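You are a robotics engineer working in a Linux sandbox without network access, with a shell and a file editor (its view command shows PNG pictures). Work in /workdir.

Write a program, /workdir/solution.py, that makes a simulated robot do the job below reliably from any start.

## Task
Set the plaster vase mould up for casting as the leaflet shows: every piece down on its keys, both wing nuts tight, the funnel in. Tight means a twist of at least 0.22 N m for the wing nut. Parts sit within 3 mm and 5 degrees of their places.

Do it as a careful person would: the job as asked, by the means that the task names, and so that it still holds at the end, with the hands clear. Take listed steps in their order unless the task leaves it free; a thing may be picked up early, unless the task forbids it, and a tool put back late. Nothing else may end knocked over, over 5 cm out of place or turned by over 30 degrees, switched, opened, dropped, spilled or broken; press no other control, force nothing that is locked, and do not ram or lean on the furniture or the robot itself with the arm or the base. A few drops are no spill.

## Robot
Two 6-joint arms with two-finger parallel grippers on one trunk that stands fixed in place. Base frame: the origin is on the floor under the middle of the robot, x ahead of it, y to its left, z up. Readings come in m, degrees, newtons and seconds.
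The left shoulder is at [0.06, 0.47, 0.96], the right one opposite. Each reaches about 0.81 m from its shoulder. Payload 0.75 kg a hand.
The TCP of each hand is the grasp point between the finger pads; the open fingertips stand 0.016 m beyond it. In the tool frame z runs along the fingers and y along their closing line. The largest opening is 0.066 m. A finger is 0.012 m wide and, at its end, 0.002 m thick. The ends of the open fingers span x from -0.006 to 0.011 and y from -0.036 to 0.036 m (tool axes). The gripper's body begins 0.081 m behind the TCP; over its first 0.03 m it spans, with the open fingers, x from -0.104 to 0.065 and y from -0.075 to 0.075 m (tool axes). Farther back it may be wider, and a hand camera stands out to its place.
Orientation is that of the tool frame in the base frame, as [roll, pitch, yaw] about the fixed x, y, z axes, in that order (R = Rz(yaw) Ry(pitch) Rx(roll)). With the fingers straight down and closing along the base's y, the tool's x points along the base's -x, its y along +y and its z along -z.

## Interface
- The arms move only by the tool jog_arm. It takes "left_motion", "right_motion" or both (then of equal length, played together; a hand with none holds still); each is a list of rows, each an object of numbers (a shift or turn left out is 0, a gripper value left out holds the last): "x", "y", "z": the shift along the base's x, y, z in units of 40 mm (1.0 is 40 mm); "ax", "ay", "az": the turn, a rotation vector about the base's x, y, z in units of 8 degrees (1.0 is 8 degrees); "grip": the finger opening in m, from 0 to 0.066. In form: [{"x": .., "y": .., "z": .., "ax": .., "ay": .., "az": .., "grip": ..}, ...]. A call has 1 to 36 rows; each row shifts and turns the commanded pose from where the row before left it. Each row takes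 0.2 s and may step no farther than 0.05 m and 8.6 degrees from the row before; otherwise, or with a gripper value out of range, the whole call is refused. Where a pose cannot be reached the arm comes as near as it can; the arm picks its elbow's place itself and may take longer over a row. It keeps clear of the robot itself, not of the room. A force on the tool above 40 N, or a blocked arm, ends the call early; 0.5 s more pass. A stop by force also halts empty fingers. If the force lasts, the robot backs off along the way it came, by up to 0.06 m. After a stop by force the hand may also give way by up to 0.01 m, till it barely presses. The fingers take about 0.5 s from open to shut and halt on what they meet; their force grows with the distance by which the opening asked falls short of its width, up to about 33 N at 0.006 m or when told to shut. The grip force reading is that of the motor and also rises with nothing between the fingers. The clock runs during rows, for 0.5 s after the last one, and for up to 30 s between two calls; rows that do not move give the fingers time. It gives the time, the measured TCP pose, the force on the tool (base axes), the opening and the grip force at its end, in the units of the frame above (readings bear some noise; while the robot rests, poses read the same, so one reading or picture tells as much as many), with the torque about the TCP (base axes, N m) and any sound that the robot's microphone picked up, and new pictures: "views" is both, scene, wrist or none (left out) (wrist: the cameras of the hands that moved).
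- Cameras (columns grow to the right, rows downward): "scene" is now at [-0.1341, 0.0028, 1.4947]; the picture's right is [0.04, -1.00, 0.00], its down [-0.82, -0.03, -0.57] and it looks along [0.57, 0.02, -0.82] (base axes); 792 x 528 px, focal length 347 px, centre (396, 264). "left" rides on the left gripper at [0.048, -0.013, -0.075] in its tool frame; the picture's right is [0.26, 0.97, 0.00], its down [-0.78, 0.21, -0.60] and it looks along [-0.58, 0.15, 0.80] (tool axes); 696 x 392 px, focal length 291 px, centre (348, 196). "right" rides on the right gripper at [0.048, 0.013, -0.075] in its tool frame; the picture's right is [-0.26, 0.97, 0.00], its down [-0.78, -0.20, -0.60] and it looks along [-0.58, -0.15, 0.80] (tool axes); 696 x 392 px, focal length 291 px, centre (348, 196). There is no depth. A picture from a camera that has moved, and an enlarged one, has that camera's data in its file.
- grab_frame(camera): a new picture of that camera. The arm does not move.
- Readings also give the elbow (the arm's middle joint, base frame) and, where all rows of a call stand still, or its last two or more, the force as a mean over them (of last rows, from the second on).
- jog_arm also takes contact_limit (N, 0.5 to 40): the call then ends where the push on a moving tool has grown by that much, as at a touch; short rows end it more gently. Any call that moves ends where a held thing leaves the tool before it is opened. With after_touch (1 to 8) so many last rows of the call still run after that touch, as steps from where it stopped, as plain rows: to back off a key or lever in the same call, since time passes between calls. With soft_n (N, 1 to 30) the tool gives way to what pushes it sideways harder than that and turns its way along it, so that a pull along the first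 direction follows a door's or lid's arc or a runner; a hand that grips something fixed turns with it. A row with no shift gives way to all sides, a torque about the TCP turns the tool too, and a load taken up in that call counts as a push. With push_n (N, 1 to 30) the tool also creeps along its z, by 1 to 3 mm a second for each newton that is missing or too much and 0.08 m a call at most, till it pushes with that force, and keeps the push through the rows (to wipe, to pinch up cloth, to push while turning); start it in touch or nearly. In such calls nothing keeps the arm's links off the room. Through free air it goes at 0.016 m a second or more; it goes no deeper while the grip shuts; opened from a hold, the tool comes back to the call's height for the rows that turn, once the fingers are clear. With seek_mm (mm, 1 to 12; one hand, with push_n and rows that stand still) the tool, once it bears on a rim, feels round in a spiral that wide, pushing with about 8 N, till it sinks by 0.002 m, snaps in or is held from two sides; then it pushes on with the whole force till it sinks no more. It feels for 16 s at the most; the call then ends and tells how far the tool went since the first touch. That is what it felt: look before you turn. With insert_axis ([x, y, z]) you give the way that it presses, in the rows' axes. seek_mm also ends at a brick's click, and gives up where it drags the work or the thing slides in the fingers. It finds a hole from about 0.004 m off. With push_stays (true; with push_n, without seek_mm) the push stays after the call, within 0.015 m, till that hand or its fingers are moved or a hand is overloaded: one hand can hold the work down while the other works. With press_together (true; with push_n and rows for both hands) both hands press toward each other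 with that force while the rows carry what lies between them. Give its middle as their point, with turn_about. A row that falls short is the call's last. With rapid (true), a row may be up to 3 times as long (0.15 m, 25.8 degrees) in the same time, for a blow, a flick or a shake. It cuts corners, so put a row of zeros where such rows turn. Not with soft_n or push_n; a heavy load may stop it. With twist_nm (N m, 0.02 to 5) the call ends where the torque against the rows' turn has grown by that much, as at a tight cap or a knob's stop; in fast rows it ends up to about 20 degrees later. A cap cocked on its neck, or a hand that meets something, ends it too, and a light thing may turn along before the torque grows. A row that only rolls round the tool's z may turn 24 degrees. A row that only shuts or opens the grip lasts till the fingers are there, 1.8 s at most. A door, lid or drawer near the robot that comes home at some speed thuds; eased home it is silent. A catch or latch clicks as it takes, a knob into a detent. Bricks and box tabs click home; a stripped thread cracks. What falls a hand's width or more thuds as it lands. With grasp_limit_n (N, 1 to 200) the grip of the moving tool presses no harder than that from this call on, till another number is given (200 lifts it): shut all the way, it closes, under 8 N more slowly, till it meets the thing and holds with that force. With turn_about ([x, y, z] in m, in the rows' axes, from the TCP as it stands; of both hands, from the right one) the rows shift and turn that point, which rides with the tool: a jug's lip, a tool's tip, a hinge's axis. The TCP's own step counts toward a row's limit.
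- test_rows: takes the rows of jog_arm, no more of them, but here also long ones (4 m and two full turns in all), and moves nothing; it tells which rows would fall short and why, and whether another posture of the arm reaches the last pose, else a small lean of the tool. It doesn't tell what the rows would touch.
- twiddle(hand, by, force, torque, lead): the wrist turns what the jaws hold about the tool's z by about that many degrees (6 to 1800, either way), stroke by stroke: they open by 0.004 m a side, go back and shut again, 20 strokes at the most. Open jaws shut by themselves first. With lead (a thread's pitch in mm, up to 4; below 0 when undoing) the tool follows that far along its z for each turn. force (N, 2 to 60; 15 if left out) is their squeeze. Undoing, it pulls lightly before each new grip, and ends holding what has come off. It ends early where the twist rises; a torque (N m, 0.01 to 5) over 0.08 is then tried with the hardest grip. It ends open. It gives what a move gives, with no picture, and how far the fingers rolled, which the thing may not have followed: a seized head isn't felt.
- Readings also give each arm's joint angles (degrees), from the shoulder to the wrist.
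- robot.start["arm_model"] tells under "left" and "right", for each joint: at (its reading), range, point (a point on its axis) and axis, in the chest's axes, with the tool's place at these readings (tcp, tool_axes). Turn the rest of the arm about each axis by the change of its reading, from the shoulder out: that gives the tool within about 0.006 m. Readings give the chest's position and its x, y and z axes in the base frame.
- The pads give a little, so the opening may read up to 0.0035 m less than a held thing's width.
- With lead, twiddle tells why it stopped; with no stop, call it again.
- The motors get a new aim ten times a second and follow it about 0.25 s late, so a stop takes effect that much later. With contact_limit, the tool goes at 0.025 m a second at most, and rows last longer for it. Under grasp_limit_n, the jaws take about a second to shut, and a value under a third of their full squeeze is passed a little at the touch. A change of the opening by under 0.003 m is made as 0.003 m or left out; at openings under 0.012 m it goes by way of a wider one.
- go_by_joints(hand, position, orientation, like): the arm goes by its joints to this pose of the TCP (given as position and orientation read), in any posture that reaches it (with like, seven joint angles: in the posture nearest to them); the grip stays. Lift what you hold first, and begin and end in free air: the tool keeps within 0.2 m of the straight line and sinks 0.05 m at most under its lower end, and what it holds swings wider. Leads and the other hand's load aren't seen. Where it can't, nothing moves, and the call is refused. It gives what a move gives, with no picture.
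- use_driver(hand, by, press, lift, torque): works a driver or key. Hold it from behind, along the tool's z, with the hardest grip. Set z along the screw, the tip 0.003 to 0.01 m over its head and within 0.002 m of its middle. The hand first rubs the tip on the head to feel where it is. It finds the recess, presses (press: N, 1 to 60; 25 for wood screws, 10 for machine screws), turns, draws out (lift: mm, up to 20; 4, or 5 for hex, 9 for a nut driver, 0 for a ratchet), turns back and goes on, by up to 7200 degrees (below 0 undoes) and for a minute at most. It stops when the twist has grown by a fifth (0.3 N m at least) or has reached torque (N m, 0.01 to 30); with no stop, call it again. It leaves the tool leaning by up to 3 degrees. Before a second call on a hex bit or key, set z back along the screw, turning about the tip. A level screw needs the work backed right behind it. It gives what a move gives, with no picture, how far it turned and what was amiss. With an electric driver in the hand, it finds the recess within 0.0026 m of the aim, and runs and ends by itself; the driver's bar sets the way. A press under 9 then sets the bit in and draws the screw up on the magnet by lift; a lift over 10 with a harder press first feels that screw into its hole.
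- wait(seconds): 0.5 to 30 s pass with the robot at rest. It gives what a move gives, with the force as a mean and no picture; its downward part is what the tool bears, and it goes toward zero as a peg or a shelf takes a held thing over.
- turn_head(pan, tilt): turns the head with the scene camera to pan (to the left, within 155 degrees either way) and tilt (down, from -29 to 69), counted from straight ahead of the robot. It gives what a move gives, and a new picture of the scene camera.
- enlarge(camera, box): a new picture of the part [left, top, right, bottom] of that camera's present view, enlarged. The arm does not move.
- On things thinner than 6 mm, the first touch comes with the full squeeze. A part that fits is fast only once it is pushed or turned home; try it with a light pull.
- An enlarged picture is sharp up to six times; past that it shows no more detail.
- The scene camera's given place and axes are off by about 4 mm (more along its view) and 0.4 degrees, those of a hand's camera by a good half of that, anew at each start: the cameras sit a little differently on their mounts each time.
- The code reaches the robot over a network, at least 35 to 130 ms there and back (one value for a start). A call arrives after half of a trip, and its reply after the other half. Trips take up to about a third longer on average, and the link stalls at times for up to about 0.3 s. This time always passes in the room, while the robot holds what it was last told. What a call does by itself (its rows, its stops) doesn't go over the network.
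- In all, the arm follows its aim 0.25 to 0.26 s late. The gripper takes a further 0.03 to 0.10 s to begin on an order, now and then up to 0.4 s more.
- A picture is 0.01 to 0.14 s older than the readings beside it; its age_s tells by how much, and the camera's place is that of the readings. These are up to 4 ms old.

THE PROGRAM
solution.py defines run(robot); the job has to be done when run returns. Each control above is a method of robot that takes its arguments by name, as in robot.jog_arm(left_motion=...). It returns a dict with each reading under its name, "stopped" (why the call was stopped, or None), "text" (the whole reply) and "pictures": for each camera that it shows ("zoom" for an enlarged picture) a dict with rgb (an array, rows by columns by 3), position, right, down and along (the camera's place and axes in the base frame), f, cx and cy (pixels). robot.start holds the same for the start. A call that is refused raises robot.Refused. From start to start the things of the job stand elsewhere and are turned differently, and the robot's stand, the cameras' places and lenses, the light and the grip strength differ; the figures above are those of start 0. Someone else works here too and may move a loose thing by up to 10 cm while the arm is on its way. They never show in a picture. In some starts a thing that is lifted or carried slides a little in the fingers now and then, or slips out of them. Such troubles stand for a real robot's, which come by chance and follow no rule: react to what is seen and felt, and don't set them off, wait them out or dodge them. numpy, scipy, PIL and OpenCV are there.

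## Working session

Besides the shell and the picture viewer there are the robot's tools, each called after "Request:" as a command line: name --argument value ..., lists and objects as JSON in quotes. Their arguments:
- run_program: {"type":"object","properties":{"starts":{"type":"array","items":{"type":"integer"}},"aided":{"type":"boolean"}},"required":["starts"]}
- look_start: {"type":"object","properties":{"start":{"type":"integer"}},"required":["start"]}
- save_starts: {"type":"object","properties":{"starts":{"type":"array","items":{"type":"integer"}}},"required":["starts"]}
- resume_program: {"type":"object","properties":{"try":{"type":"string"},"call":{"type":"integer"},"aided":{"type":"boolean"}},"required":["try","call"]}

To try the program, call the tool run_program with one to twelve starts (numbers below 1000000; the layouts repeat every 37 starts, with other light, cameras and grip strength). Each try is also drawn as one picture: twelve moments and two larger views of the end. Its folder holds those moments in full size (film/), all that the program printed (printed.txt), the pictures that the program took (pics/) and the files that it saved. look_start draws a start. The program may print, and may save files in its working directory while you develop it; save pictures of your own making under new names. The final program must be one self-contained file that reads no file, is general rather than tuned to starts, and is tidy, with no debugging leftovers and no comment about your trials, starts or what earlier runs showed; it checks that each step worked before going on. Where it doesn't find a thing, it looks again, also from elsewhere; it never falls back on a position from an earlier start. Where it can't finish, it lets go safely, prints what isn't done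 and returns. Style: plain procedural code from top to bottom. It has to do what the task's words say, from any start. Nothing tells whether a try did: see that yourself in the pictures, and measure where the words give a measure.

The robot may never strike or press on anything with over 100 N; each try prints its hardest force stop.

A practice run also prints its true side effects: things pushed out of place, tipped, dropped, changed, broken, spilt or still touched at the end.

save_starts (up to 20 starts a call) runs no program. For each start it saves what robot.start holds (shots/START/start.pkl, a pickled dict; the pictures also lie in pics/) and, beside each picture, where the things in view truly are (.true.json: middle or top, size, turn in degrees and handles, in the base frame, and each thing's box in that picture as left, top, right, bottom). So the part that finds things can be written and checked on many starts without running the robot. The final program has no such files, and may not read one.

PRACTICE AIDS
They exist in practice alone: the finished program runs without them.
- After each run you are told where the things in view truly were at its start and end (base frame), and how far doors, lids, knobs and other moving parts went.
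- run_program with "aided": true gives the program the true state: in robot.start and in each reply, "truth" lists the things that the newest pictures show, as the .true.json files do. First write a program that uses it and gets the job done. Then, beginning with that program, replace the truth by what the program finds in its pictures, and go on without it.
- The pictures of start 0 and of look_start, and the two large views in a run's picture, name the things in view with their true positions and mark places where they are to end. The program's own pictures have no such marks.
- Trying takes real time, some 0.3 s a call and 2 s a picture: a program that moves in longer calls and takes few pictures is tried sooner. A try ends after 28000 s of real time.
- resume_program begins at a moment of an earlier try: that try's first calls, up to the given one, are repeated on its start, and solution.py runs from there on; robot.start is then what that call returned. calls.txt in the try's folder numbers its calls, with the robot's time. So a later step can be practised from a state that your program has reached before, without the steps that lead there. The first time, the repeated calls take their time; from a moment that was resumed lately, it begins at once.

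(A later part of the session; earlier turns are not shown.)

```bash
cd /workdir/dev; cat p5_plan.py p6_look.py
```

```text
# ---------------------------------------------------------------- planning
# A hold is the tool's pose in the frame of the thing it grips; a way is (cost, arm, hold).

SEATS = {"foot": (0, 14), "blue": (28, 32), "pink": (28, 68), "top": (0, 104), "bar": (0, 120),
         "nut": (ROD_X, 132), "funnel": (0, 108)}
GRIPS = {  # the pinch's height, its offsets along the thing, and the hand's yaws
    "foot": [(11, range(-40, 41, 10), (0, 180))], "top": [(10, range(-40, 41, 10), (0, 180))],
    "blue": [(25, (-10, 0, 10), (0, 180))], "pink": [(25, (-10, 0, 10), (0, 180))],
    "bar": [(8.5, range(-40, 41, 20), (0, 180))], "funnel": [(47, [0], range(0, 360, 30))],
    "nut": [(7.5, [0], (0, 180)), (14, [0], (90, 270))]}
PINCH = pose((0.0035, 0, 0.013))
NUT_HOLDS = [upright((0, 0, 0.018), yaw) @ pose((-0.001, 0, 0)) for yaw in (0, 180)]


def kind_of(name):
    return name.rstrip("12")


def near(one, two, distance):
    return size(one[:3, 3] - two[:3, 3]) < distance


def seat_of(poses, name):
    """Where a part belongs. Of two like parts the left one takes the left seat, if both are free."""
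    x, z = SEATS[kind_of(name)]
    seats = [poses["base"] @ flat(0, 0, 0, yaw) @ pose((x * MM, 0, z * MM)) for yaw in (0, 180)]
    twins = [poses[other] for other in poses if other != name and kind_of(other) == kind_of(name)]
    for seat, other in (seats, seats[::-1]):
        if near(poses[name], seat, 0.03) or any(near(twin, other, 0.03) for twin in twins):
            return seat
    leftmost = all(poses[name][1, 3] >= twin[1, 3] for twin in twins)
    return (max if leftmost else min)(seats, key=lambda seat: seat[1, 3])


def foresee(poses, base, name):
    """The poses as they will be when this part's turn comes."""
    poses = poses | {"base": base}
    return poses | {other: seat_of(poses, other) for other in PARTS[:PARTS.index(name)] if other in poses}


def obstacles(poses, floor, skip=None):
    """What a hand has to keep off: points of the things above a floor, the floor, and the leaflet."""
    points = np.vstack([carry(T, FORMS[name]["skin"]) for name, T in poses.items() if name in FORMS and name != skip])
    return SimpleNamespace(points=points[points[:, 2] > floor + 0.003], floor=floor,
                           leaflet=inv(leaflet_frame(poses["board"])))


def loaded(opening, name, hold):
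    """The bodies of the gripper and of the thing that it holds, in the tool frame."""
    hand, thing = gripper(opening), FORMS[name]
    return {"solids": hand["solids"] + [planes @ hold for planes in thing["solids"]],
            "corners": np.vstack([hand["corners"], carry(inv(hold), thing["corners"])])}


def clearance(arm, T, body, room):
    """How far a hand and its forearm keep from the things, the leaflet and the robot's deck,
    and how far from the floor."""
    own, forearm, corners = carry(inv(T), room.points), wrist_of(arm, T), carry(T, body["corners"])
    gaps = [(planes[:, :3] @ own.T + planes[:, 3:]).max(axis=0).min(initial=1) for planes in body["solids"]]
    along = np.clip((room.points - arm.shoulder) @ forearm / (forearm @ forearm), 0, 1)
    gaps.append(np.linalg.norm(room.points - arm.shoulder - np.outer(along, forearm), axis=1).min(initial=1) - 0.04)
    x, y, z = carry(room.leaflet, corners).T
    gaps.append(np.maximum(0.02 + 0.56 * np.maximum(z, 0.08) - x, np.abs(y) - 0.3).min())
    gaps.append(np.maximum(corners[:, 0] - 0.19, corners[:, 2] - 0.84).min())
    return min(gaps), corners[:, 2].min() - room.floor


def width_at(name, hold):
    return float(np.ptp(carry(inv(hold), FORMS[name]["corners"])[:, 1]))


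def opening_for(name, hold):
    return min(WIDE, round(width_at(name, hold) + 0.024, 3))


def strain(arm, T, opening, room, margin):
    """The cost of a pose of the tool; infinite if it can't be taken with that margin."""
    spare = min(spare_reach(arm, T), spare_reach(arm, raised(T, 0.03)))
    if spare < 2 * margin - 0.004:
        return np.inf
    free, height = clearance(arm, T, gripper(opening), room)
    if free < margin or height < margin - 0.0045:
        return np.inf
    angles = posture(arm, T)
    if np.any(np.abs(angles - arm.limits.mean(axis=1)) > np.ptp(arm.limits, axis=1) / 2 - 2000 * margin) \
            or angles[4] < 3000 * margin:
        return np.inf
    return max(0, 0.02 - spare) / 0.005 + max(0, 0.014 - free) / 0.003 + (angles[5] / 150) ** 4


def workable(poses, name, T, ways, margin=0.005):
    """Those of the ways that can be taken with the thing at T, with their strain added, best first."""
    floor = carry(T, FORMS[name]["corners"])[:, 2].min()
    room = obstacles(poses | {name: T}, floor, name if name != "base" else None)
    rated = [(cost + strain(arm, T @ hold, opening_for(name, hold), room, margin), arm, hold)
             for cost, arm, hold in ways]
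    return sorted((way for way in rated if way[0] < np.inf), key=lambda way: way[0])


def all_ways(arms, name):
    return [((lean / 20) ** 2 + (x / 25) ** 2 + (height == 14), arm, upright((x * MM, 0, height * MM), yaw, lean) @ inv(PINCH))
            for height, offsets, yaws in GRIPS[kind_of(name)]
            for x, yaw, lean, arm in itertools.product(offsets, yaws, range(-30, 41, 10), arms)]


def seating_plans(arms, poses, name):
    """All (way, seat) by which the part could be set on its seat, whatever its present place."""
    turning = kind_of(name) == "nut"
    ways = [(0, arm, hold) for arm in arms for hold in NUT_HOLDS] if turning else all_ways(arms, name)
    step = 30 if turning else max(FORMS[name]["period"], 60)
    seats = [seat_of(poses, name) @ flat(0, 0, 0, yaw) for yaw in range(0, 360, step)]
    return [(way, seat) for seat in seats for way in workable(poses, name, seat, ways)]


def best_plan(poses, name, T, plans):
    """The cheapest of the (way, goal) plans by which the part can be picked up at T, or None."""
    best = {}
    for way, goal in sorted(plans, key=lambda plan: -plan[0][0]):
        best[way[1].name, id(way[2])] = way, goal
    ways = workable(poses, name, T, [way for way, _ in best.values()])
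    return (ways[0], best[ways[0][1].name, id(ways[0][2])][1]) if ways else None


def on_board(poses, name, T):
    """How far the thing's corners keep inside the board's edges."""
    corners = carry(inv(poses["board"]) @ T, FORMS[name]["corners"])
    return (FORMS["board"]["dims"][:2] / 2 - np.abs(corners[:, :2])).min()


def ring_place(poses):
    return tuple(carry(poses["board"], (0.2, 0, 0))[:2] / MM), (30, 30), 0


def lane(poses, target):
    """The footprints that the base sweeps on its way to the target."""
    shift, turn = gap(target, poses["base"])
    return [footprint("base", nudged(poses["base"], share * shift, share * turn), 0.012)
            for share in np.linspace(0, 1, 5)]


def in_lane(name, T, places):
    return any(overlap(footprint(name, T), place) for place in places)


def ferry_plan(arms, poses, name, ways, target, places):
    """A (way, goal) that takes a part to a free spot, off the given places, from which it can be seated
    with the base at its target; or else to one from which the other hand can take it on."""
    future = foresee(poses, target, name)
    plans = seating_plans(arms, future, name)
    wanted = [arm for arm in arms if any(way[1] is arm for way, _ in plans)]
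    direct = [way for way in ways if any(way[1] is arm for arm in wanted)]
    taken = [footprint(other, T) for other, T in poses.items() if other in FORMS and other not in (name, "board")]
    taken.append(ring_place(poses))
    spots = []
    for x, y, yaw in itertools.product(np.arange(-0.36, 0.37, 0.02), np.arange(-0.14, 0.15, 0.02), range(0, 360, 45)):
        T = poses["board"] @ flat(x, y, BOARD - TABLE, yaw)
        if on_board(poses, name, T) < 0.005 or near(T, poses[name], 0.02):
            continue
        crowded = sum(any(overlap(footprint(name, T, margin), place) for place in taken) for margin in (0.012, 0.03))
        blocking = in_lane(name, T, places)
        if crowded < 2 and not (direct and blocking):
            away = min((size(T[:2, 3] - arm.shoulder[:2]) for arm in wanted), default=0)
            spots.append((max(away, 0.54) + 0.2 * size(T[:3, 3] - poses[name][:3, 3]) + 0.04 * (crowded + blocking), T))
    found = []
    for rank, T in sorted(spots, key=lambda spot: spot[0])[:600]:
        onward = workable(poses, name, T, (direct or ways)[:24])
        plan = best_plan(future, name, T, plans) if onward and direct else None
        if onward and (plan or not direct):
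            found.append((rank + 0.01 * (onward[0][0] + (plan[0][0] if plan else 0)), onward[0], T))
        if len(found) == 12:
            break
    return min(found, key=lambda plan: plan[0])[1:] if found else None


def clearing_plan(arms, poses, name, target):
    """A (part, way, goal) that ferries this part, or else a neighbour that is in the hand's way."""
    loose = [part for part in PARTS if part in poses and poses[part][2, 3] < BOARD + 0.008]
    for part in sorted(loose, key=lambda part: size(poses[part][:3, 3] - poses[name][:3, 3]))[:3]:
        places = lane(poses, target) + [footprint(name, poses[name], 0.08)] * (part != name)
        ways = workable(poses, part, poses[part], all_ways(arms, part))
        plan = ways and ferry_plan(arms, poses, part, ways, target, places)
        if plan:
            return part, *plan
    return None


def base_margin(arms, poses, T):
    """The reach to spare, with the fingers straight down, over the rods and seats of a base at T."""
    halves = [poses[name][1, 3] for name in PARTS[1:5] if name in poses] or [0.0]
    setter = arms[0] if np.mean(halves) >= 0 else arms[1]
    rods = [max(spare_reach(arm, upright(point, 0)) for arm in arms) - 0.014
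            for point in carry(T, box((-ROD_X, ROD_X), [0], [165]) * MM)]
    seats = [spare_reach(setter, upright(point, 0)) - 0.008 for point in carry(T, box((-28, 28), [0], [130]) * MM)]
    return min(rods + seats)


def base_target(arms, poses):
    """The place on the board where the arms can work on the base and least has to be cleared for it."""
    now, options = poses["base"], []
    for x, y, turn in itertools.product(np.arange(0.28, 0.5, 0.01), np.arange(-0.1, 0.12, 0.01), range(-80, 81, 20)):
        T = flat(x, y, BOARD, yaw_of(now) + turn)
        inside = on_board(poses, "base", T)
        if inside > -0.03:
            cost = 400 * max(0, 0.012 - base_margin(arms, poses, T)) + 200 * max(0, 0.003 - inside)
            options.append((cost + 5 * size(T[:3, 3] - now[:3, 3]) + abs(turn) / 40, T))
    rated = []
    for cost, T in sorted(options, key=lambda option: option[0])[:200]:
        places = lane(poses, T)
        cost += sum(in_lane(name, poses[name], places) for name in PARTS if name in poses)
        rated.append((cost + 100 * any(overlap(ring_place(poses), place) for place in places), T))
    return min(rated, key=lambda option: option[0])[1]


def rod_plan(arms, poses, target):
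    """A way for each arm to grip a rod, and a goal toward the target that both can draw the base to."""
    shift, turn = gap(target, poses["base"])
    for share in (1, 0.5, 0.25):
        goal, pairs = nudged(poses["base"], share * shift, share * turn), []
        for end in (1, -1):
            pair = []
            for arm in arms:
                holds = [upright((end * arm.side * ROD_X * MM, 0, 0.07), yaw, lean) @ pose((-0.003, 0, -0.004))
                         for yaw in range(0, 360, 15) for lean in (35, 45)]
                ways = [(5 * hold[2, 2] + 5, arm, hold) for hold in holds if end * arm.side * hold[0, 2] < 0.2]
                pair += workable(poses, "base", goal, workable(poses, "base", poses["base"], ways))[:1]
            if len(pair) == 2:
                pairs.append(pair)
        if pairs:
            return min(pairs, key=lambda pair: pair[0][0] + pair[1][0]), goal
    return None


def first_to_clear(arms, poses, target):
    """The first part that lies in the base's way, or that could not be seated from where it is."""
    parts, places = [name for name in PARTS if name in poses], lane(poses, target)
    for name in parts:
        if not near(target, poses["base"], 0.001) and in_lane(name, poses[name], places):
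            return name
    for name in parts:
        future = foresee(poses, target, name)
        if not best_plan(future, name, poses[name], seating_plans(arms, future, name)):
            return name
    return None


# ---------------------------------------------------------------- looking

HAND_SLACK, KNOWN = (8, 8, 5, 5, 5, 5), (2, 2, 0.3, 0.2, 0.2, 1)
PERCHED, THREADED = (2, 2, 1, 2, 2, 3), (0.5, 0.5, 3, 1, 1, 10)
SEARCHES = {False: ((4.0, 2.8, 2.0, 1.2, 0.7), 0.88), True: ((2.0, 1.2, 0.7), 0.75)}  # a first look, a later one
FINE = (1.5, 1.0, 0.6, 0.4, 0.25)
def keep_sight(job, kind, arm, *args):  # DBG
    import pickle  # DBG
    if hasattr(job.robot, "calls"): pickle.dump((kind, job.poses, arm, args), open(f"s{SHOWN[0] + 1:03d}_{job.robot.calls}.pkl", "wb"))  # DBG


def scene_view(job, points):
    """An enlarged picture of these points from the head."""
    pixels = project(job.whole, job.poses["head"], points)[0]
    middle, span = (pixels.min(axis=0) + pixels.max(axis=0)) / 2, np.ptp(pixels, axis=0)
    frame = np.array(job.whole["rgb"].shape[1::-1])
    reach = frame / 2 * np.clip((span / frame).max(), 1 / 6, 1)
    middle = np.clip(middle, reach, frame - reach)
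    reply = job.robot.enlarge(camera="scene", box=np.r_[middle - reach, middle + reach].astype(int).tolist())
    return make_view(reply["pictures"]["zoom"], "head", np.eye(4))


def wrist_picture(job, arm):
    picture = job.robot.grab_frame(camera=arm.name)["pictures"][arm.name]
    arm.read = camera_pose(picture) @ inv(arm.told_mount)
    arm.angles = solve_joints(arm, arm.read, arm.angles)
    return picture


def corners_of(name, T):
    return carry(T, FORMS[name]["corners"])


def mean_share(support):
    shares, counts = np.array(support).reshape(-1, 2).T
    return float(shares @ counts / (counts.sum() + 10))


def lock_on(links, poses, forms, free, mover, reach_mm, spreads=(3.0, 2.0, 1.2, 0.7), sure=1.0):
    """Fits from where the mover is thought to be and, unless that gives a sure share, from where each view
    suggests. Gives the best share of edges that the views bear out, and the poses that go with it."""
    def fitted(shift):
        trial = poses | {mover: nudged(poses[mover], shift)}
        return mean_share(fit(links, trial, forms, free, spreads)), trial

    results = [fitted(np.zeros(3))]
    for view in {id(view): view for view, _ in links}.values() if results[0][0] < sure else []:
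        riding = view["rig"] == mover
        names = [name for seen, name in links if seen is view] if riding else [mover]
        results += [fitted(-shift if riding else shift) for shift in likely_shifts(view, poses, names, forms, reach_mm)]
    return max(results, key=lambda result: result[0])


def find_mount(job, arm):
    """Finds where a hand's camera really sits, from the fingers' edges at two openings."""
    poses, forms, links = {"camera": arm.told_mount}, {}, []
    for opening in (0.025, WIDE):
        set_grip(job, [arm], opening)
        poses[opening], forms[opening] = np.eye(4), gripper(arm.width) | {"solids": []}
        links.insert(0, (make_view(wrist_picture(job, arm), "camera", np.eye(4)), opening))
    free = {"camera": (arm.told_mount, (2.5, 2.5, 2.5, 0.2, 0.2, 0.2))}
    share, poses = lock_on(links, poses, forms, free, "camera", 6, (1.5, 1.0, 0.6, 0.35, 0.2))
    dbg("mount", arm.name, round(share, 2), *((g * k).round(2) for g, k in zip(gap(poses["camera"], arm.told_mount), (1000, 1))))  # DBG
    show(links[0][0], poses, [WIDE], forms, "mount")  # DBG
    arm.mount = poses["camera"] if share > 0.5 else arm.told_mount


def check_hold(arm, picture):
    """Finds how the held thing sits in the fingers, where it may have slid or swung; tells whether it is there."""
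    name, results = arm.held, []
    links, forms = [(make_view(picture, "hand", arm.mount), name)], {"hand": gripper(arm.width), name: FORMS[name]}
    for swing in (0, 12, -12, 24, -24):
        guess = PINCH @ pose(turn=(0, swing, 0)) @ inv(arm.hold @ PINCH)
        results.append(lock_on(links, {"hand": np.eye(4), name: guess}, forms, {name: (guess, (4, 1, 4, 1.5, 6, 1.5))},
                               name, 12, (2.5, 1.5, 0.9, 0.5, 0.3), sure=0.8))
        if results[-1][0] > 0.7:
            break
    share, poses = max(results, key=lambda result: result[0])
    dbg("   hold", round(share, 2), *((g * k).round(1) for g, k in zip(gap(poses[name], inv(arm.hold)), (1000, 1))))  # DBG
    if share > 0.45:
        arm.hold = inv(poses[name])
    return share > 0.45


def neighbours(job, T):
    return [name for name in FORMS if name in job.poses and (name == "board" or near(job.poses[name], T, 0.25))]


def mould_anchors(job):
    return ["base"] + [name for name in PARTS if name in job.done]


def take_error(arm, tool, share):
    """Keeps how far the tool truly is from where it reads, if the pictures leave no doubt."""
    error = gap(tool, arm.read)
    dbg("   sight", round(share, 2), (error[0] / MM).round(1), error[1].round(1))  # DBG
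    sound = share > 0.5 and size(error[0]) < 0.035 and size(error[1]) < 14
    if sound:
        arm.error = error
    return sound


def sight_thing(job, arm, name, again):
    """Finds where the empty hand truly is, and the thing that it is to grip; tells whether it could."""
    keep_sight(job, "thing", arm, name, again)  # DBG
    view = make_view(wrist_picture(job, arm), "hand", arm.mount)
    poses, forms = job.poses | {"hand": true_pose(arm)}, FORMS | {"hand": gripper(arm.width)}
    mounted, nut = on_mould(poses, name), kind_of(name) == "nut"
    others = mould_anchors(job) if mounted else neighbours(job, poses["hand"])
    names = [name] + [other for other in others if other != name]
    links, free = [(view, other) for other in names], {"hand": (poses["hand"], HAND_SLACK)}
    _, poses = lock_on(links, poses, forms, free, "hand", 25, *SEARCHES[again])
    slack, results = (THREADED if nut else PERCHED) if mounted else LEVEL, []
    for yaw in (0, 15, -15, 30, -30, 45, -45, 60, -60, 75, -75, 90) if nut else [0]:
        guess = poses[name] @ flat(0, 0, 0, yaw)
        results.append(lock_on(links[:1], poses | {name: guess}, forms, {name: (guess, slack)}, name,
                               5 if mounted else 15, (2.0, 1.2, 0.7), 0.85))
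        if results[-1][0] > 0.85:
            break
    poses = max(results, key=lambda result: result[0])[1]
    free |= {other: (poses[other], KNOWN if other != name else slack) for other in names}
    support = fit(links, poses, forms, free, FINE)
    dbg("   thing", *((g * k).round(1) for g, k in zip(gap(poses[name], job.poses[name]), (1000, 1))), ' '.join(f"{n}:{s:.2f}/{c}" for (v, n), (s, c) in zip(links, support) if c))  # DBG
    show(view, poses, names, forms, "sight")  # DBG
    if not take_error(arm, poses["hand"], mean_share(support[:1])):
        return False
    job.poses[name] = poses[name]
    return True


def sight_load(job, arm, anchors, again):
    """Finds where the hand and its load truly are, against the anchors if there are any; tells whether it could."""
    keep_sight(job, "load", arm, anchors, again)  # DBG
    picture, name = wrist_picture(job, arm), arm.held
    if not check_hold(arm, picture):
        return False
    fingers = [planes @ inv(arm.hold) for planes in gripper(arm.width)["solids"]]
    forms = FORMS | {name: FORMS[name] | {"solids": FORMS[name]["solids"] + fingers}}
    poses = job.poses | {name: true_pose(arm) @ inv(arm.hold)}
    view = make_view(picture, name, arm.hold @ arm.mount)
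    head = scene_view(job, np.vstack([corners_of(other, poses[other]) for other in anchors[:1] + [name]]))
    others = [other for other in neighbours(job, poses[name]) if other not in anchors + [name]]
    main = [(head, name)] + list(itertools.product((view, head), anchors))
    links = main + [(view, other) for other in others]
    free = {name: (poses[name], HAND_SLACK)}
    if anchors:
        free["head"] = poses["head"], (1.5, 1.5, 1.5, 0.1, 0.1, 0.1)
    _, poses = lock_on(links, poses, forms, free, name, 25, *SEARCHES[again])
    support = fit(links, poses, forms, free | {other: (poses[other], KNOWN) for other in others}, FINE)
    dbg("   load", ' '.join(f"{'H' if v is head else ''}{n}:{s:.2f}/{c}" for (v, n), (s, c) in zip(links, support) if c and (v is view or n == name)))  # DBG
    show(view, poses, anchors + others + [name], forms, "sight", head)  # DBG
    return take_error(arm, poses[name] @ arm.hold, mean_share(support[:len(main)] if anchors else support))


def is_seated(poses, name):
    if name not in poses:
        return False
    off = inv(seat_of(poses, name)) @ poses[name]
    yaw = wrap(yaw_of(off), 1 if kind_of(name) == "nut" else FORMS[name]["period"])
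    return size(off[:2, 3]) < 0.003 and -0.004 < off[2, 3] < 0.0025 and tilt_of(off) < 3 and abs(yaw) < 3


def on_mould(poses, name):
    return name in poses and poses[name][2, 3] > BOARD + 0.008


def on_rod(poses, name):
    """Whether this is a nut that has gone down over its rod."""
    if kind_of(name) != "nut" or name not in poses:
        return False
    off = poses[name][:3, 3] - seat_of(poses, name)[:3, 3]
    return size(off[:2]) < 0.005 and -0.005 < off[2] < 0.013


def check_mould(job, poses):
    """Measures the parts on the base in a close picture; forgets those that aren't there."""
    names = [name for name in PARTS if on_mould(poses, name)]
    view = scene_view(job, corners_of("base", poses["base"]))
    trial, firm = dict(poses), ["base"] + [name for name in names if name in job.done]
    fit([(view, name) for name in firm], trial, FORMS, {"head": (poses["head"], (4, 4, 4, 0.4, 0.4, 0.4))})
    for name in names:
        if name not in job.done and not on_rod(poses, name):
            free = {name: (poses[name], PERCHED)}
            share, trial = lock_on([(view, name)], trial, FORMS, free, name, 12, (2.0, 1.2, 0.7, 0.4))
            dbg("  mould", name, round(share, 2), *((g * k).round(1) for g, k in zip(gap(trial[name], seat_of(poses, name)), (1000, 1))))  # DBG
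            poses[name] = trial[name]
            if share < 0.45:
                del poses[name], trial[name]
    show(view, trial, ["base"] + [name for name in names if name in trial], FORMS, "mould")  # DBG


def survey(job):
    """Finds all things anew with the head's camera: first where they were, then anywhere."""
    poses, base = job.poses, job.poses.get("base")
    if "board" not in poses:
        board = search([(job.whole, overhead(job.whole, poses, (0.47, 0), (1.0, 1.3), 0.005))], poses, "board")
        if board is None:
            return
        poses["board"] = board
    tiles = {y: scene_view(job, box((0.25, 0.72), (y - 0.25, y + 0.25), [BOARD])) for y in (0.28, 0, -0.28)}
    loose = [name for name in ["base"] + sorted(PARTS, key=lambda name: -FORMS[name]["dims"][1])
             if not on_mould(poses, name)]
    for name in loose:
        if name in poses:
            share, poses[name] = check_guess(tiles[min(tiles, key=lambda y: abs(y - poses[name][1, 3]))], poses, name, poses[name])
            if share is not None and share < enough(name):
                dbg("  gone", name, round(share, 2))  # DBG
                del poses[name]
    patches = {}
    for name in loose:
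        if name not in poses:
            cell = 0.001 if kind_of(name) == "nut" else 0.0018
            if cell not in patches:
                patches[cell] = [(tile, overhead(tile, poses, (0.48, y), (0.5, 0.5), cell)) for y, tile in tiles.items()]
            found = search(patches[cell], poses, name)
            if found is not None:
                poses[name] = found
    if base is None:
        names = [name for name in poses if name in FORMS]
        free = {name: (poses[name], (10, 10, 0.1, 0.05, 0.05, 6)) for name in names}
        free["head"] = poses["head"], (3, 3, 8, 0.4, 0.4, 0.2)
        fit(list(itertools.product(tiles.values(), names)), poses, FORMS, free, (1.5, 1.0, 0.6, 0.4, 0.3))
    mounted = [name for name in PARTS if on_mould(poses, name)]
    if mounted and "base" in poses:
        poses["base"] = poses["base"] @ flat(0, 0, 0, 180 * (abs(wrap(yaw_of(poses["base"]) - yaw_of(base))) > 90))
        poses.update({name: poses["base"] @ inv(base) @ poses[name] for name in mounted})
        check_mould(job, poses)
```

```bash
cd /workdir/dev; cat p7_handle.py p8_nut.py p9_run.py build.py tools.py v.sh
```

```text
# ---------------------------------------------------------------- handling

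FINGERTIPS = box([3.5], (-30, 30), [15]) * MM
ENTRY = {"bar": ROD_TOP - SEATS["bar"][1], "nut": ROD_TOP - SEATS["nut"][1], "funnel": SPOUT}  # mm over the seat
STAGES = {"bar": [0.0225, 0.0], "nut": [0.0105], "funnel": [0.018, 0.0]}  # heights at which the way down is checked


def body_of(arm):
    return loaded(arm.width, arm.held, arm.hold) if arm.held else gripper(arm.width)


def room_for(job, arm, floor=BOARD):
    return obstacles(job.poses, floor, arm.held)


def travel(job, arm, goal):
    """Takes the tool up, across at the lowest clear height, and down to a true pose."""
    goal, body = as_read(arm, goal), body_of(arm)
    room = room_for(job, arm) if "board" in job.poses else None
    for height in max(arm.read[2, 3], goal[2, 3]) + np.arange(0, 0.3, 0.02):
        up = straight(arm, arm.angles, raised(arm.read, height - arm.read[2, 3]))
        across = swept(arm, up[-1], posture(arm, in_reach(arm, raised(goal, height - goal[2, 3]))))
        if not room or all(min(clearance(arm, forward(arm, angles)[0], body, room)) > 0.022 for angles in across):
            break
    down = straight(arm, across[-1], goal) if height > goal[2, 3] + 0.001 else []
    return follow(job, [(arm, up + across + down)])


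def park(job, arm):
    """Takes a hand out of the head's view, and sets its aim afresh by a move of the joints."""
    if not arm.parked:
        arm.error, home = (np.zeros(3), np.zeros(3)), upright((0.3, 0.45 * arm.side, 1.0), 0)
        if not (travel(job, arm, home) or travel(job, arm, home)):
            return
        turn = Rotation.from_matrix(home[:3, :3]).as_euler("xyz", degrees=True)
        note(job, job.robot.go_by_joints(hand=arm.name, position=home[:3, 3].tolist(), orientation=turn.tolist()))
        arm.aim, arm.bias, arm.doubt, arm.parked = home, SAG, 10.0, True


def come_over(job, arm, goal, hover):
    """Brings the tool over a true pose, high enough to be clear of everything before it has seen where it is."""
    body, room = body_of(arm), room_for(job, arm)
    entry = next((height for height in hover + np.arange(0.012, 0.25, 0.005)
                  if min(clearance(arm, raised(goal, height), body, room)) > 0.02), 0.25)
    return travel(job, arm, raised(goal, entry))


def level_with(arm, goal):
    """The goal, raised to the tool's height."""
    return raised(goal, max(0.0, true_pose(arm)[2, 3] - goal[2, 3]))


def sink_to(job, arm, goal):
    """Lowers the tool through free air to a true pose; gives how far above it the tool stays."""
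    for _ in range(3):
        if true_pose(arm)[2, 3] - goal[2, 3] > 0.0015:
            glide(job, arm, goal, 0.004)
    return true_pose(arm)[2, 3] - goal[2, 3]


def relax(job, arm):
    """Takes the strain off the joints, so that the hand stays put when it lets go."""
    follow(job, [(arm, [arm.angles])], free=False)


def back_off(job, arm, height=0.03):
    return shift_by(job, arm, (0, 0, height), 0.008)


def grip(job, arm, name, hold, hover):
    """Shuts the fingers on a thing, by sight; tells whether they have it as planned."""
    set_grip(job, [arm], opening_for(name, hold))
    if not (come_over(job, arm, job.poses[name] @ hold, hover) and sight_thing(job, arm, name, False)
            and workable(job.poses, name, job.poses[name], [(0, arm, hold)], 0.001)):
        return False
    goal = job.poses[name] @ hold
    if not (glide(job, arm, level_with(arm, goal)) and glide(job, arm, raised(goal, hover))
            and sight_thing(job, arm, name, True)):
        return False
    goal = job.poses[name] @ hold
    if not settle(job, arm, raised(goal, hover), FINGERTIPS, 0.0012 if kind_of(name) == "nut" else 0.002):
        return False
    short = sink_to(job, arm, goal)
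    if short < 0.004:
        set_grip(job, [arm], 0.0, grasp_limit_n=14 if name == "funnel" else 200)
    dbg("  grip", name, "short", round(short / MM, 1), "width", arm.width, job.reply[arm.name + "_grasp_force"], (gap(true_pose(arm), goal)[0] / MM).round(1))  # DBG
    if short < 0.004 and abs(arm.width - (0.007 if name == "base" else width_at(name, hold))) < 0.005:
        return True
    set_grip(job, [arm], opening_for(name, hold))
    back_off(job, arm)
    return False


def pick(job, arm, name, hold):
    """Takes a part up; tells whether it is in the hand."""
    if not grip(job, arm, name, hold, FORMS[name]["dims"][2] - (hold @ PINCH)[2, 3] + 0.013):
        return False
    arm.held, arm.hold = name, hold
    width = arm.width
    return back_off(job, arm) and abs(arm.width - width) < 0.003


def release(job, arm):
    """Opens the fingers on what they hold and draws them up clear of it."""
    name = arm.held
    relax(job, arm)
    job.poses[name], arm.held = true_pose(arm) @ inv(arm.hold), None
    set_grip(job, [arm], opening_for(name, arm.hold))
    back_off(job, arm)


def underside(arm):
    """Points of the held part's underside, in the tool frame."""
    return carry(inv(arm.hold), FORMS[arm.held]["face"] * (1, 1, 0))


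def put_down(job, arm, goal):
    """Stands the held part on the board, feeling for it."""
    name = arm.held
    if not come_over(job, arm, goal @ arm.hold, 0.015):
        return False
    sight_load(job, arm, [], False)
    if not (glide(job, arm, level_with(arm, goal @ arm.hold)) and glide(job, arm, raised(goal @ arm.hold, 0.015))):
        return False
    sight_load(job, arm, [], True)
    for past in (0.01, 0.018, 0.026):
        glide(job, arm, raised(goal @ arm.hold, -past), 0.004, free=False)
        dbg("  put down short", (gap(true_pose(arm), goal @ arm.hold)[0] / MM).round(1))  # DBG
        if gap(true_pose(arm), goal @ arm.hold)[0][2] + past > 0.0045:
            break
    release(job, arm)
    job.poses[name] = flat(*job.poses[name][:2, 3], goal[2, 3], yaw_of(job.poses[name]))
    return True


def hover_over(job, arm, goal, height):
    """Holds the load still at a height over its goal, true to it by sight."""
    return (glide(job, arm, raised(goal @ arm.hold, height)) and sight_load(job, arm, mould_anchors(job), True)
            and settle(job, arm, raised(goal @ arm.hold, height), underside(arm), 0.0012))


def lower_to(job, arm, goal, height):
    """Lowers the load, with little force, till all of it is down at a height over its goal; tells whether it is."""
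    for past in (0.003, 0.006):
        glide(job, arm, raised(goal @ arm.hold, height - past), 0.004, free=False)
        seen = sight_load(job, arm, mould_anchors(job), True)
        over = carry(true_pose(arm), underside(arm))[:, 2].max() - goal[2, 3] - height
        dbg("  lower", round(height / MM), "over", round(over / MM, 1), *((g * k).round(1) for g, k in zip(gap(true_pose(arm) @ inv(arm.hold), goal), (1000, 1))), job.reply[arm.name + "_ft_force"])  # DBG
        if not seen or not 0.002 < over < 0.0042:
            break
    return seen and over <= 0.002


def put_on(job, arm, seat):
    """Lowers the held part on to its keys, or over the rods, or into its hole."""
    name = arm.held
    depth = ENTRY.get(kind_of(name), KEY_HEIGHT) * MM
    beside = kind_of(name) in ("blue", "pink") and kind_of(name) in map(kind_of, job.done)
    goal, hovers = seat @ pose((0.0012 * beside, 0, 0)), [FORMS[name]["dims"][2] + 0.006] * beside + [depth + 0.006]
    if not (come_over(job, arm, goal @ arm.hold, hovers[0]) and sight_load(job, arm, mould_anchors(job), False)):
        return False
    for _ in range(5):
        if not (workable(job.poses, name, goal, [(0, arm, arm.hold)], 0.001)
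                and glide(job, arm, level_with(arm, goal @ arm.hold))):
            return False
        if all(hover_over(job, arm, goal, height) for height in hovers) and \
                all(lower_to(job, arm, goal, height) for height in STAGES.get(kind_of(name), [0.0])):
            return True
        back_off(job, arm, max(0.0, goal[2, 3] + hovers[0] - carry(true_pose(arm), underside(arm))[:, 2].min()))
        if not sight_load(job, arm, mould_anchors(job), True):
            return False
    return False


def slide_base(job, ways, goal):
    """Draws the base to a goal with a hand on each rod."""
    gripped = [arm for _, arm, hold in ways if grip(job, arm, "base", hold, 0.01)]
    if len(gripped) == 2:
        start, paths = job.poses["base"], []
        shift, turn = gap(goal, start)
        shares = eased(int(max(size(shift) / 0.006, size(turn) / 2)) + 1)
        for arm in gripped:
            hold, path = inv(start) @ true_pose(arm), [arm.angles]
            for share in shares:
                path.append(solve_joints(arm, as_read(arm, nudged(start, share * shift, share * turn) @ hold), path[-1]))
            paths.append((arm, path))
        follow(job, paths, free=False)
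        dbg("  slid", [(path[-1] - arm.angles).round(1) for arm, path in paths], [(gap(forward(arm, path[-1])[0], arm.read)[0] / MM).round(1) for arm, path in paths])  # DBG
        job.poses["base"] = goal
    if gripped:
        set_grip(job, gripped, 0.05)
    return len(gripped) == 2


# ---------------------------------------------------------------- the wing nuts
# One nut alone would lever the bar up, so both are run down before either is tightened.

NUT_OPENING, ROLL_END, PITCH = 0.06, 165.0, 0.00125
TWIST = 0.3


def nut_height(job, name):
    return job.poses[name][2, 3] - seat_of(job.poses, name)[2, 3]


def over_nut(job, arm, name):
    """The tool's pose astride a nut's hub, with the fingertips just clear of the bar,
    and with room for the wrist to turn clockwise from there."""
    nut, level = job.poses[name], seat_of(job.poses, name)[2, 3] + 0.0212
    goals = [upright((*nut[:2, 3], level), yaw_of(nut) + yaw) for yaw in (0, 180)]
    return min(goals, key=lambda goal: (ROLL_END - arm.side * posture(arm, as_read(arm, goal))[5]) % 360)


def roll(job, arm, angle, pace, **options):
    """Turns the wrist alone to this angle, by pace degrees a row."""
    path = [np.r_[arm.angles[:5], between]
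            for between in np.linspace(arm.angles[5], angle, int(abs(angle - arm.angles[5]) / pace) + 2)]
    return follow(job, [(arm, path)], free=False, **options)


def face_nut(job, arm, name):
    """Sets the open fingers astride a nut, by sight; tells whether they are there."""
    for _ in range(3):
        goal = over_nut(job, arm, name)
        if true_pose(arm)[2, 3] < goal[2, 3] - 0.002:
            back_off(job, arm, 0.005)
        if not (roll(job, arm, posture(arm, as_read(arm, goal))[5], 8.0) and sight_thing(job, arm, name, True)):
            return False
        goal = over_nut(job, arm, name)
        shift, turn = gap(goal, true_pose(arm))
        if size(turn) < 45 and not settle(job, arm, goal, np.zeros((1, 3)), 0.0012):
            return False
        if size(turn) < 45 and size(shift) < 0.008:
            return True
    return False


def stroke(job, arm, name, degrees, pace):
    """Grips a nut, turns it clockwise and lets go. Tells whether the twist ended the turn."""
    set_grip(job, [arm], 0.0, grasp_limit_n=200)
    start, stiff = yaw_of(arm.read), False
    width = arm.width  # DBG
    if abs(arm.width - FORMS[name]["dims"][1]) < 0.004:
        roll(job, arm, np.clip(arm.angles[5] - degrees * arm.side, -ROLL_END, ROLL_END), pace, twist_nm=TWIST)
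        stiff = "torque" in (job.reply["stopped"] or "")
    dbg("  STROKE h", round(nut_height(job, name) / MM, 1), "w", width, arm.width, "turn", round(wrap(yaw_of(arm.read) - start)), "q6", arm.angles[5].round(), "M", job.reply[arm.name + "_moment"], [(t["centre"], t["yaw"]) for t in job.reply.get("truth", []) if t["name"] == "wing nut" and t["centre"][2] > 0.85], job.reply.get("sound"))  # DBG
    if stiff:  # DBG
        for k in range(1, 5):  # DBG
            follow(job, [(arm, [arm.angles - np.eye(6)[5] * arm.side * k * 0.7] * 2)], free=False); dbg("   extra", arm.angles[5].round(1), job.reply[arm.name + "_moment"], arm.width, job.reply.get("sound"), true_pose(arm)[:3, 3])  # DBG
    job.poses[name] = job.poses[name] @ flat(0, 0, 0, yaw_of(arm.read) - start)
    relax(job, arm)
    set_grip(job, [arm], NUT_OPENING)
    return stiff


def run_down(job, arm, name):
    """Turns a nut down its rod till it all but touches the bar."""
    for _ in range(20):
        if not face_nut(job, arm, name):
            return False
        degrees = 360 * (nut_height(job, name) - 0.0004) / PITCH
        if degrees < 60:
            job.done.add(name)
            return True
        stroke(job, arm, name, min(degrees, 180), 8.0)
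    return False


def tighten(job, arm, name):
    """Turns a nut slowly till the twist ends the stroke, with the nut down on the bar."""
    for _ in range(6):
        if not face_nut(job, arm, name):
            return False
        checkpoint(job, "stroke")  # DBG
        if stroke(job, arm, name, 180, 3.0) and nut_height(job, name) < 0.002:
            job.tight.add(name)
            sight_thing(job, arm, name, True); dbg("  final h", nut_height(job, name) / MM)  # DBG
            return True
    return False


def work_nut(job, name):
    """Goes to a nut that is on its rod, with the nearer hand, to run it down or else to tighten it."""
    arm = max(job.arms, key=lambda arm: spare_reach(arm, upright(job.poses[name][:3, 3], 0)))
    for other in job.arms:
        if other is not arm:
            park(job, other)
    set_grip(job, [arm], NUT_OPENING)
    if not (come_over(job, arm, over_nut(job, arm, name), 0.02) and sight_thing(job, arm, name, False)):
        return False
    goal = over_nut(job, arm, name)
    if size(gap(goal, true_pose(arm))[1]) < 45 and not glide(job, arm, level_with(arm, goal)):
        return False
    return (tighten if name in job.done else run_down)(job, arm, name)


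# ---------------------------------------------------------------- the job

def look_around(job):
    for arm in job.arms:
        park(job, arm)
    survey(job)
    for arm in job.arms:
        if arm.mount is None and "board" in job.poses:
            over = job.poses["board"][:3, 3] + (-0.06, 0.26 * arm.side, 0.16)
            travel(job, arm, upright(over, 0))
            find_mount(job, arm)
            park(job, arm)


def ferry(job, name, target):
    plan = clearing_plan(job.arms, job.poses, name, target)
    if not plan:
        return False
    part, (cost, arm, hold), goal = plan
    dbg("FERRY", part, arm.name, round(cost, 1), goal[:2, 3].round(3), job.reply["time_s"])  # DBG
    return pick(job, arm, part, hold) and put_down(job, arm, goal)


def still_to_do(job):
    """The parts that are not in place and the nuts that are not tight, in the leaflet's order."""
    return ([name for name in PARTS[:-1] if name not in job.done]
            + [name for name in ("nut2", "nut1") if name in job.done - job.tight] + ["funnel"] * ("funnel" not in job.done))


def next_move(job, name):
    """Does the next thing toward seating this part; tells whether it went as planned."""
    poses, arms = job.poses, job.arms
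    if on_rod(poses, name):
        return work_nut(job, name)
    if not job.done:
        target = poses["base"] if base_margin(arms, poses, poses["base"]) > -0.003 else base_target(arms, poses)
        blocker = first_to_clear(arms, poses, target)
        if blocker:
            return ferry(job, blocker, target)
        if target is not poses["base"]:
            plan = rod_plan(arms, poses, target)
            dbg("SLIDE", target[:2, 3].round(3), round(yaw_of(target)), job.reply["time_s"])  # DBG
            return bool(plan) and slide_base(job, *plan)
    plan = best_plan(poses, name, poses[name], seating_plans(arms, poses, name))
    if not plan:
        return ferry(job, name, poses["base"])
    (cost, arm, hold), seat = plan
    dbg("SEAT", name, arm.name, round(cost, 1), job.reply["time_s"])  # DBG
    if not (pick(job, arm, name, hold) and put_on(job, arm, seat)):
        return False
    release(job, arm)
    job.poses[name] = raised(seat, 0.0075) if kind_of(name) == "nut" else seat
    return kind_of(name) != "nut" or work_nut(job, name)


class Counted:  # DBG
    def __init__(self, robot): self.robot, self.calls, self.start, self.Refused = robot, 0, robot.start, robot.Refused  # DBG
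    def __getattr__(self, name):  # DBG
        def call(**k): self.calls += 1; return getattr(self.robot, name)(**k)  # DBG
        return call  # DBG
def checkpoint(job, tag):  # DBG
    import pickle  # DBG
    pickle.dump({k: v for k, v in vars(job).items() if k != "robot"} | {"calls": job.robot.calls}, open(f"state_{job.robot.calls}.pkl", "wb")); dbg("CALL", job.robot.calls, tag, job.reply["time_s"])  # DBG
RESUME = None  # DBG
STOP = "none"  # DBG


def begin(robot):
    job = SimpleNamespace(robot=robot, arms=[new_arm(robot.start, hand) for hand in ("left", "right")],
                          poses={}, done=set(), tight=set())
    note(job, robot.start)
    for arm in job.arms:
        park(job, arm)
    picture = robot.turn_head(pan=0, tilt=52)["pictures"]["scene"]
    job.whole, job.poses["head"] = make_view(picture, "head", np.eye(4)), camera_pose(picture)
    return job


def run(robot):
    robot = Counted(robot)  # DBG
    if RESUME: import pickle; job = SimpleNamespace(robot=robot, **pickle.load(open(RESUME, "rb"))); robot.calls = job.calls; job.tight = getattr(job, 'tight', set()); [setattr(a, 'doubt', 10.0) for a in job.arms if not hasattr(a, 'doubt')]  # DBG
    else:  # DBG
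     job = begin(robot)  # DBG
    for _ in range(20):
        look_around(job)
        job.done |= {name for name in PARTS if is_seated(job.poses, name) and kind_of(name) != "nut"}
        job.poses.update({name: seat_of(job.poses, name) for name in job.done if kind_of(name) != "nut"})
        left = still_to_do(job)
        if not left:
            break
        name = left[0]
        checkpoint(job, name)  # DBG
        if name == STOP or not next_move(job, name):
            break
    print("stopped at", name, job.reply["time_s"])
"""build.py [resume=RUN/state_N] [stop=part] [extra files]: concatenates the parts into solution.py"""
import glob,sys
opts=dict(a.split('=') for a in sys.argv[1:] if '=' in a)
parts=sorted(glob.glob('/workdir/dev/p[0-9]_*.py'))
src=''.join(open(f).read() for f in parts+['/workdir/dev/'+a for a in sys.argv[1:] if '=' not in a])
if 'resume' in opts: src=src.replace('RESUME = None',f"RESUME = '/workdir/runs/{opts['resume']}.pkl'")
if 'stop' in opts: src=src.replace('STOP = "none"',f"STOP = '{opts['stop']}'")
open('/workdir/solution.py','w').write(src); compile(src,'solution.py','exec'); print(len(src.splitlines()),'lines')
import sys,json,pickle,glob,time
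sys.path.insert(0,'/workdir/dev')
from sheet import sheet
from PIL import Image
for _f in sorted(glob.glob('/workdir/dev/p[0-9]_*.py')): exec(compile(open(_f).read(),_f,'exec'))
np.set_printoptions(precision=4,suppress=True,linewidth=170)
def loadpic(path):
    c=json.load(open(path+'.json')); c['rgb']=np.array(Image.open(path+'.png').convert('RGB')); return c
def overlay(view,poses,names,forms,scale=1):
    im=cv2.resize(view['rgb'],None,fx=scale,fy=scale,interpolation=cv2.INTER_CUBIC).clip(0,255).astype('uint8')
    for n in names:
        own,px,nr,d=visible_edges(view,poses,n,forms)
        for p in px: cv2.circle(im,tuple(((p+.5)*scale*16-8).astype(int)),12,(255,0,0),-1,cv2.LINE_AA,4)
    return im
def tpose(t):
    return flat(t['centre'][0],t['centre'][1],t['foot_top_z'][0],t['yaw'])
KIND={'mould clamp base':'base','white mould foot':'foot','blue mould half':'blue','pink mould half':'pink','yellow mould top':'top','wooden clamp bar':'bar','green slip funnel':'funnel','wing nut':'nut','mould ware board':'board'}
def truth(things):
    P={}
    for t in things:
        k=KIND.get(t['name'])
        if k is None: continue
        if k in('blue','pink','nut'): k+='2' if k+'1' in P else '1'
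        P[k]=tpose(t)
    return P
def start_truth(s): return truth(json.load(open(f'/workdir/shots/{s%37}/pics/000_scene.true.json'))['things'])
def read_pose(r,h):
    T=np.eye(4); T[:3,:3]=Rotation.from_euler('xyz',r[h+'_orientation'],degrees=True).as_matrix(); T[:3,3]=r[h+'_position']; return T
def plan_view(P,title='',extra=()):
    im=np.full((330,620,3),255,'uint8'); px=lambda p:(int(310-p[1]*600),int(330-(p[0]-.18)*600))
    for n,T in list(P.items())+list(extra):
        k=n.rstrip('12*')
        if k not in SHAPES: continue
        d=SHAPES[k]['dims']/2
        c=carry(T,np.array([[1,1,0],[1,-1,0],[-1,-1,0],[-1,1,0]])*d)
        col=(255,0,0) if n.endswith('*') else {'blue':(0,0,255),'pink':(255,0,255),'top':(200,200,0),'funnel':(0,160,0),'bar':(140,70,0),'board':(255,170,0)}.get(k,(0,0,0))
        cv2.polylines(im,[np.array([px(p) for p in c])],True,col,1,cv2.LINE_AA)
        if k in('blue','pink'):
            c=carry(T,[[0,0,0],[.028,0,0]]); cv2.line(im,px(c[0]),px(c[1]),(255,0,0))
        if k=='board': cv2.circle(im,px(carry(T,[.2,0,0])),9,col)
    for y in(.47,-.47): cv2.circle(im,px((.06,y)),int(.59*600),(180,180,180))
    cv2.putText(im,title,(5,15),0,.5,(0,0,0)); return im
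def grid(ims,cols,path):
    h=max(i.shape[0] for i in ims); w=max(i.shape[1] for i in ims)
    out=np.zeros((h*((len(ims)+cols-1)//cols),w*cols,3),'uint8')
    for k,i in enumerate(ims): out[k//cols*h:k//cols*h+i.shape[0],k%cols*w:k%cols*w+i.shape[1]]=i
    Image.fromarray(out).save(path)
def dbg(*a): DBG.append(' '.join(str(x) for x in a))
def show(*a,**k): pass
def keep_sight(*a): pass
class Replay:
    def __init__(self,run,call):
        self.dir=f'/workdir/runs/{run}/pics/'; self.call=call
        self.first=int(open(f'/workdir/runs/{run}/first').read()) if glob.glob(f'/workdir/runs/{run}/first') else 0
    def pic(self,cam):
        self.call+=1; return loadpic(self.dir+f'{self.call-self.first:03d}_{cam}')
    def grab_frame(self,camera): return {'pictures':{camera:self.pic(camera)}}
    def enlarge(self,camera,box): return {'pictures':{'zoom':self.pic('zoom')}}
def load_sight(run,f,done):
    kind,poses,arm,args=pickle.load(open(f,'rb')); call=int(f[:-4].split('_')[-1])
    st=pickle.load(open(sorted(glob.glob(f'/workdir/runs/{run}/state_*.pkl'))[0],'rb'))
    return kind,SimpleNamespace(robot=Replay(run,call),poses=poses,done=set(done),whole=st['whole'],arms=[arm]),arm,args
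#!/bin/bash
# v.sh rundir [from-line]: compact debug view
grep -v '  search' /workdir/runs/$1/dbg.txt | cut -c1-${W:-150} | awk '/^ *\[o/{printf " %s",$1;next}{printf "\n%s",$0}' | sed -E 's/ +/ /g; s/\[ /[/g; s/ \]/]/g' | tail -n +${2:-1}; echo
```

```bash
cd /workdir; ls runs; ls runs/018_start10 | head -80 | tr '\n' ' '; echo; ls runs/018_start10/pics | grep png | head -30 | tr '\n' ' '; echo; sed -n '500,530p' runs/018_start10/calls.txt | cut -c1-110; head -5 runs/018_start10/calls.txt | cut -c1-200; wc -l runs/018_start10/calls.txt
```

```text
001_start0
003_start0
004_start0
005_start0
006_start0
006_start1
006_start10
006_start11
006_start2
006_start3
006_start4
006_start5
006_start6
006_start7
006_start8
006_start9
007_start0
008_start0
009_start10
010_start10
011_start10
012_start10
013_start1
013_start10
014_start10
015_start10
016_start10
016_start3
017_start10
018_start10
calls.txt dbg.txt film film.png moves.txt o001_mould.jpg o002_sight.jpg o003_sight.jpg o004_sight.jpg o005_sight.jpg o006_sight.jpg o007_mould.jpg o008_sight.jpg o009_sight.jpg o010_sight.jpg o011_sight.jpg o012_sight.jpg o013_sight.jpg o014_sight.jpg o015_sight.jpg o016_sight.jpg o017_sight.jpg o018_sight.jpg o019_sight.jpg o020_sight.jpg o021_sight.jpg o022_sight.jpg o023_sight.jpg o024_sight.jpg o025_sight.jpg o026_mould.jpg o027_sight.jpg o028_sight.jpg o029_sight.jpg o030_sight.jpg o031_sight.jpg o032_sight.jpg o033_sight.jpg o034_sight.jpg o035_sight.jpg pics printed.txt s002_510.pkl s003_513.pkl s004_516.pkl s005_523.pkl s006_529.pkl s008_540.pkl s009_543.pkl s010_550.pkl s011_554.pkl s012_558.pkl s013_561.pkl s014_568.pkl s015_571.pkl s016_575.pkl s017_582.pkl s018_588.pkl s019_595.pkl s020_601.pkl s021_608.pkl s022_616.pkl s023_624.pkl s024_630.pkl s025_637.pkl s027_648.pkl s028_651.pkl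 s029_654.pkl s030_661.pkl s031_669.pkl s032_677.pkl s033_685.pkl s034_687.pkl s035_698.pkl solution.py state_508.pkl state_537.pkl state_646.pkl state_655.pkl state_663.pkl 
554_right.png 557_zoom.png 558_zoom.png 559_zoom.png 560_zoom.png 563_right.png 566_right.png 569_right.png 576_right.png 583_right.png 587_zoom.png 588_zoom.png 589_zoom.png 590_zoom.png 594_left.png 597_left.png 605_left.png 606_zoom.png 609_left.png 610_zoom.png 613_left.png 614_zoom.png 616_left.png 617_zoom.png 623_left.png 626_left.png 630_left.png 637_left.png 644_left.png 651_left.png 
500 887.4 s jog_arm
501 893.0 s jog_arm
502 893.0 s grab_frame
503 899.8 s jog_arm
504 900.6 s go_by_joints
505 900.6 s enlarge
506 900.7 s enlarge
507 900.8 s enlarge
508 900.9 s enlarge
509 902.2 s jog_arm
510 908.8 s jog_arm
511 908.9 s grab_frame
512 911.2 s jog_arm
513 912.3 s jog_arm
514 912.4 s grab_frame
515 914.5 s jog_arm
516 915.6 s jog_arm
517 915.6 s grab_frame
518 917.3 s jog_arm
519 918.8 s jog_arm
520 924.4 s jog_arm
521 925.3 s jog_arm
522 926.6 s jog_arm
523 932.2 s jog_arm
524 932.2 s grab_frame
525 934.4 s jog_arm
526 938.0 s jog_arm
527 938.9 s jog_arm
528 940.4 s jog_arm
529 946.0 s jog_arm
530 946.0 s grab_frame
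1 5.2 s jog_arm
2 5.9 s go_by_joints
3 12.1 s jog_arm
4 12.8 s go_by_joints
5 13.9 s turn_head
704 runs/018_start10/calls.txt
```

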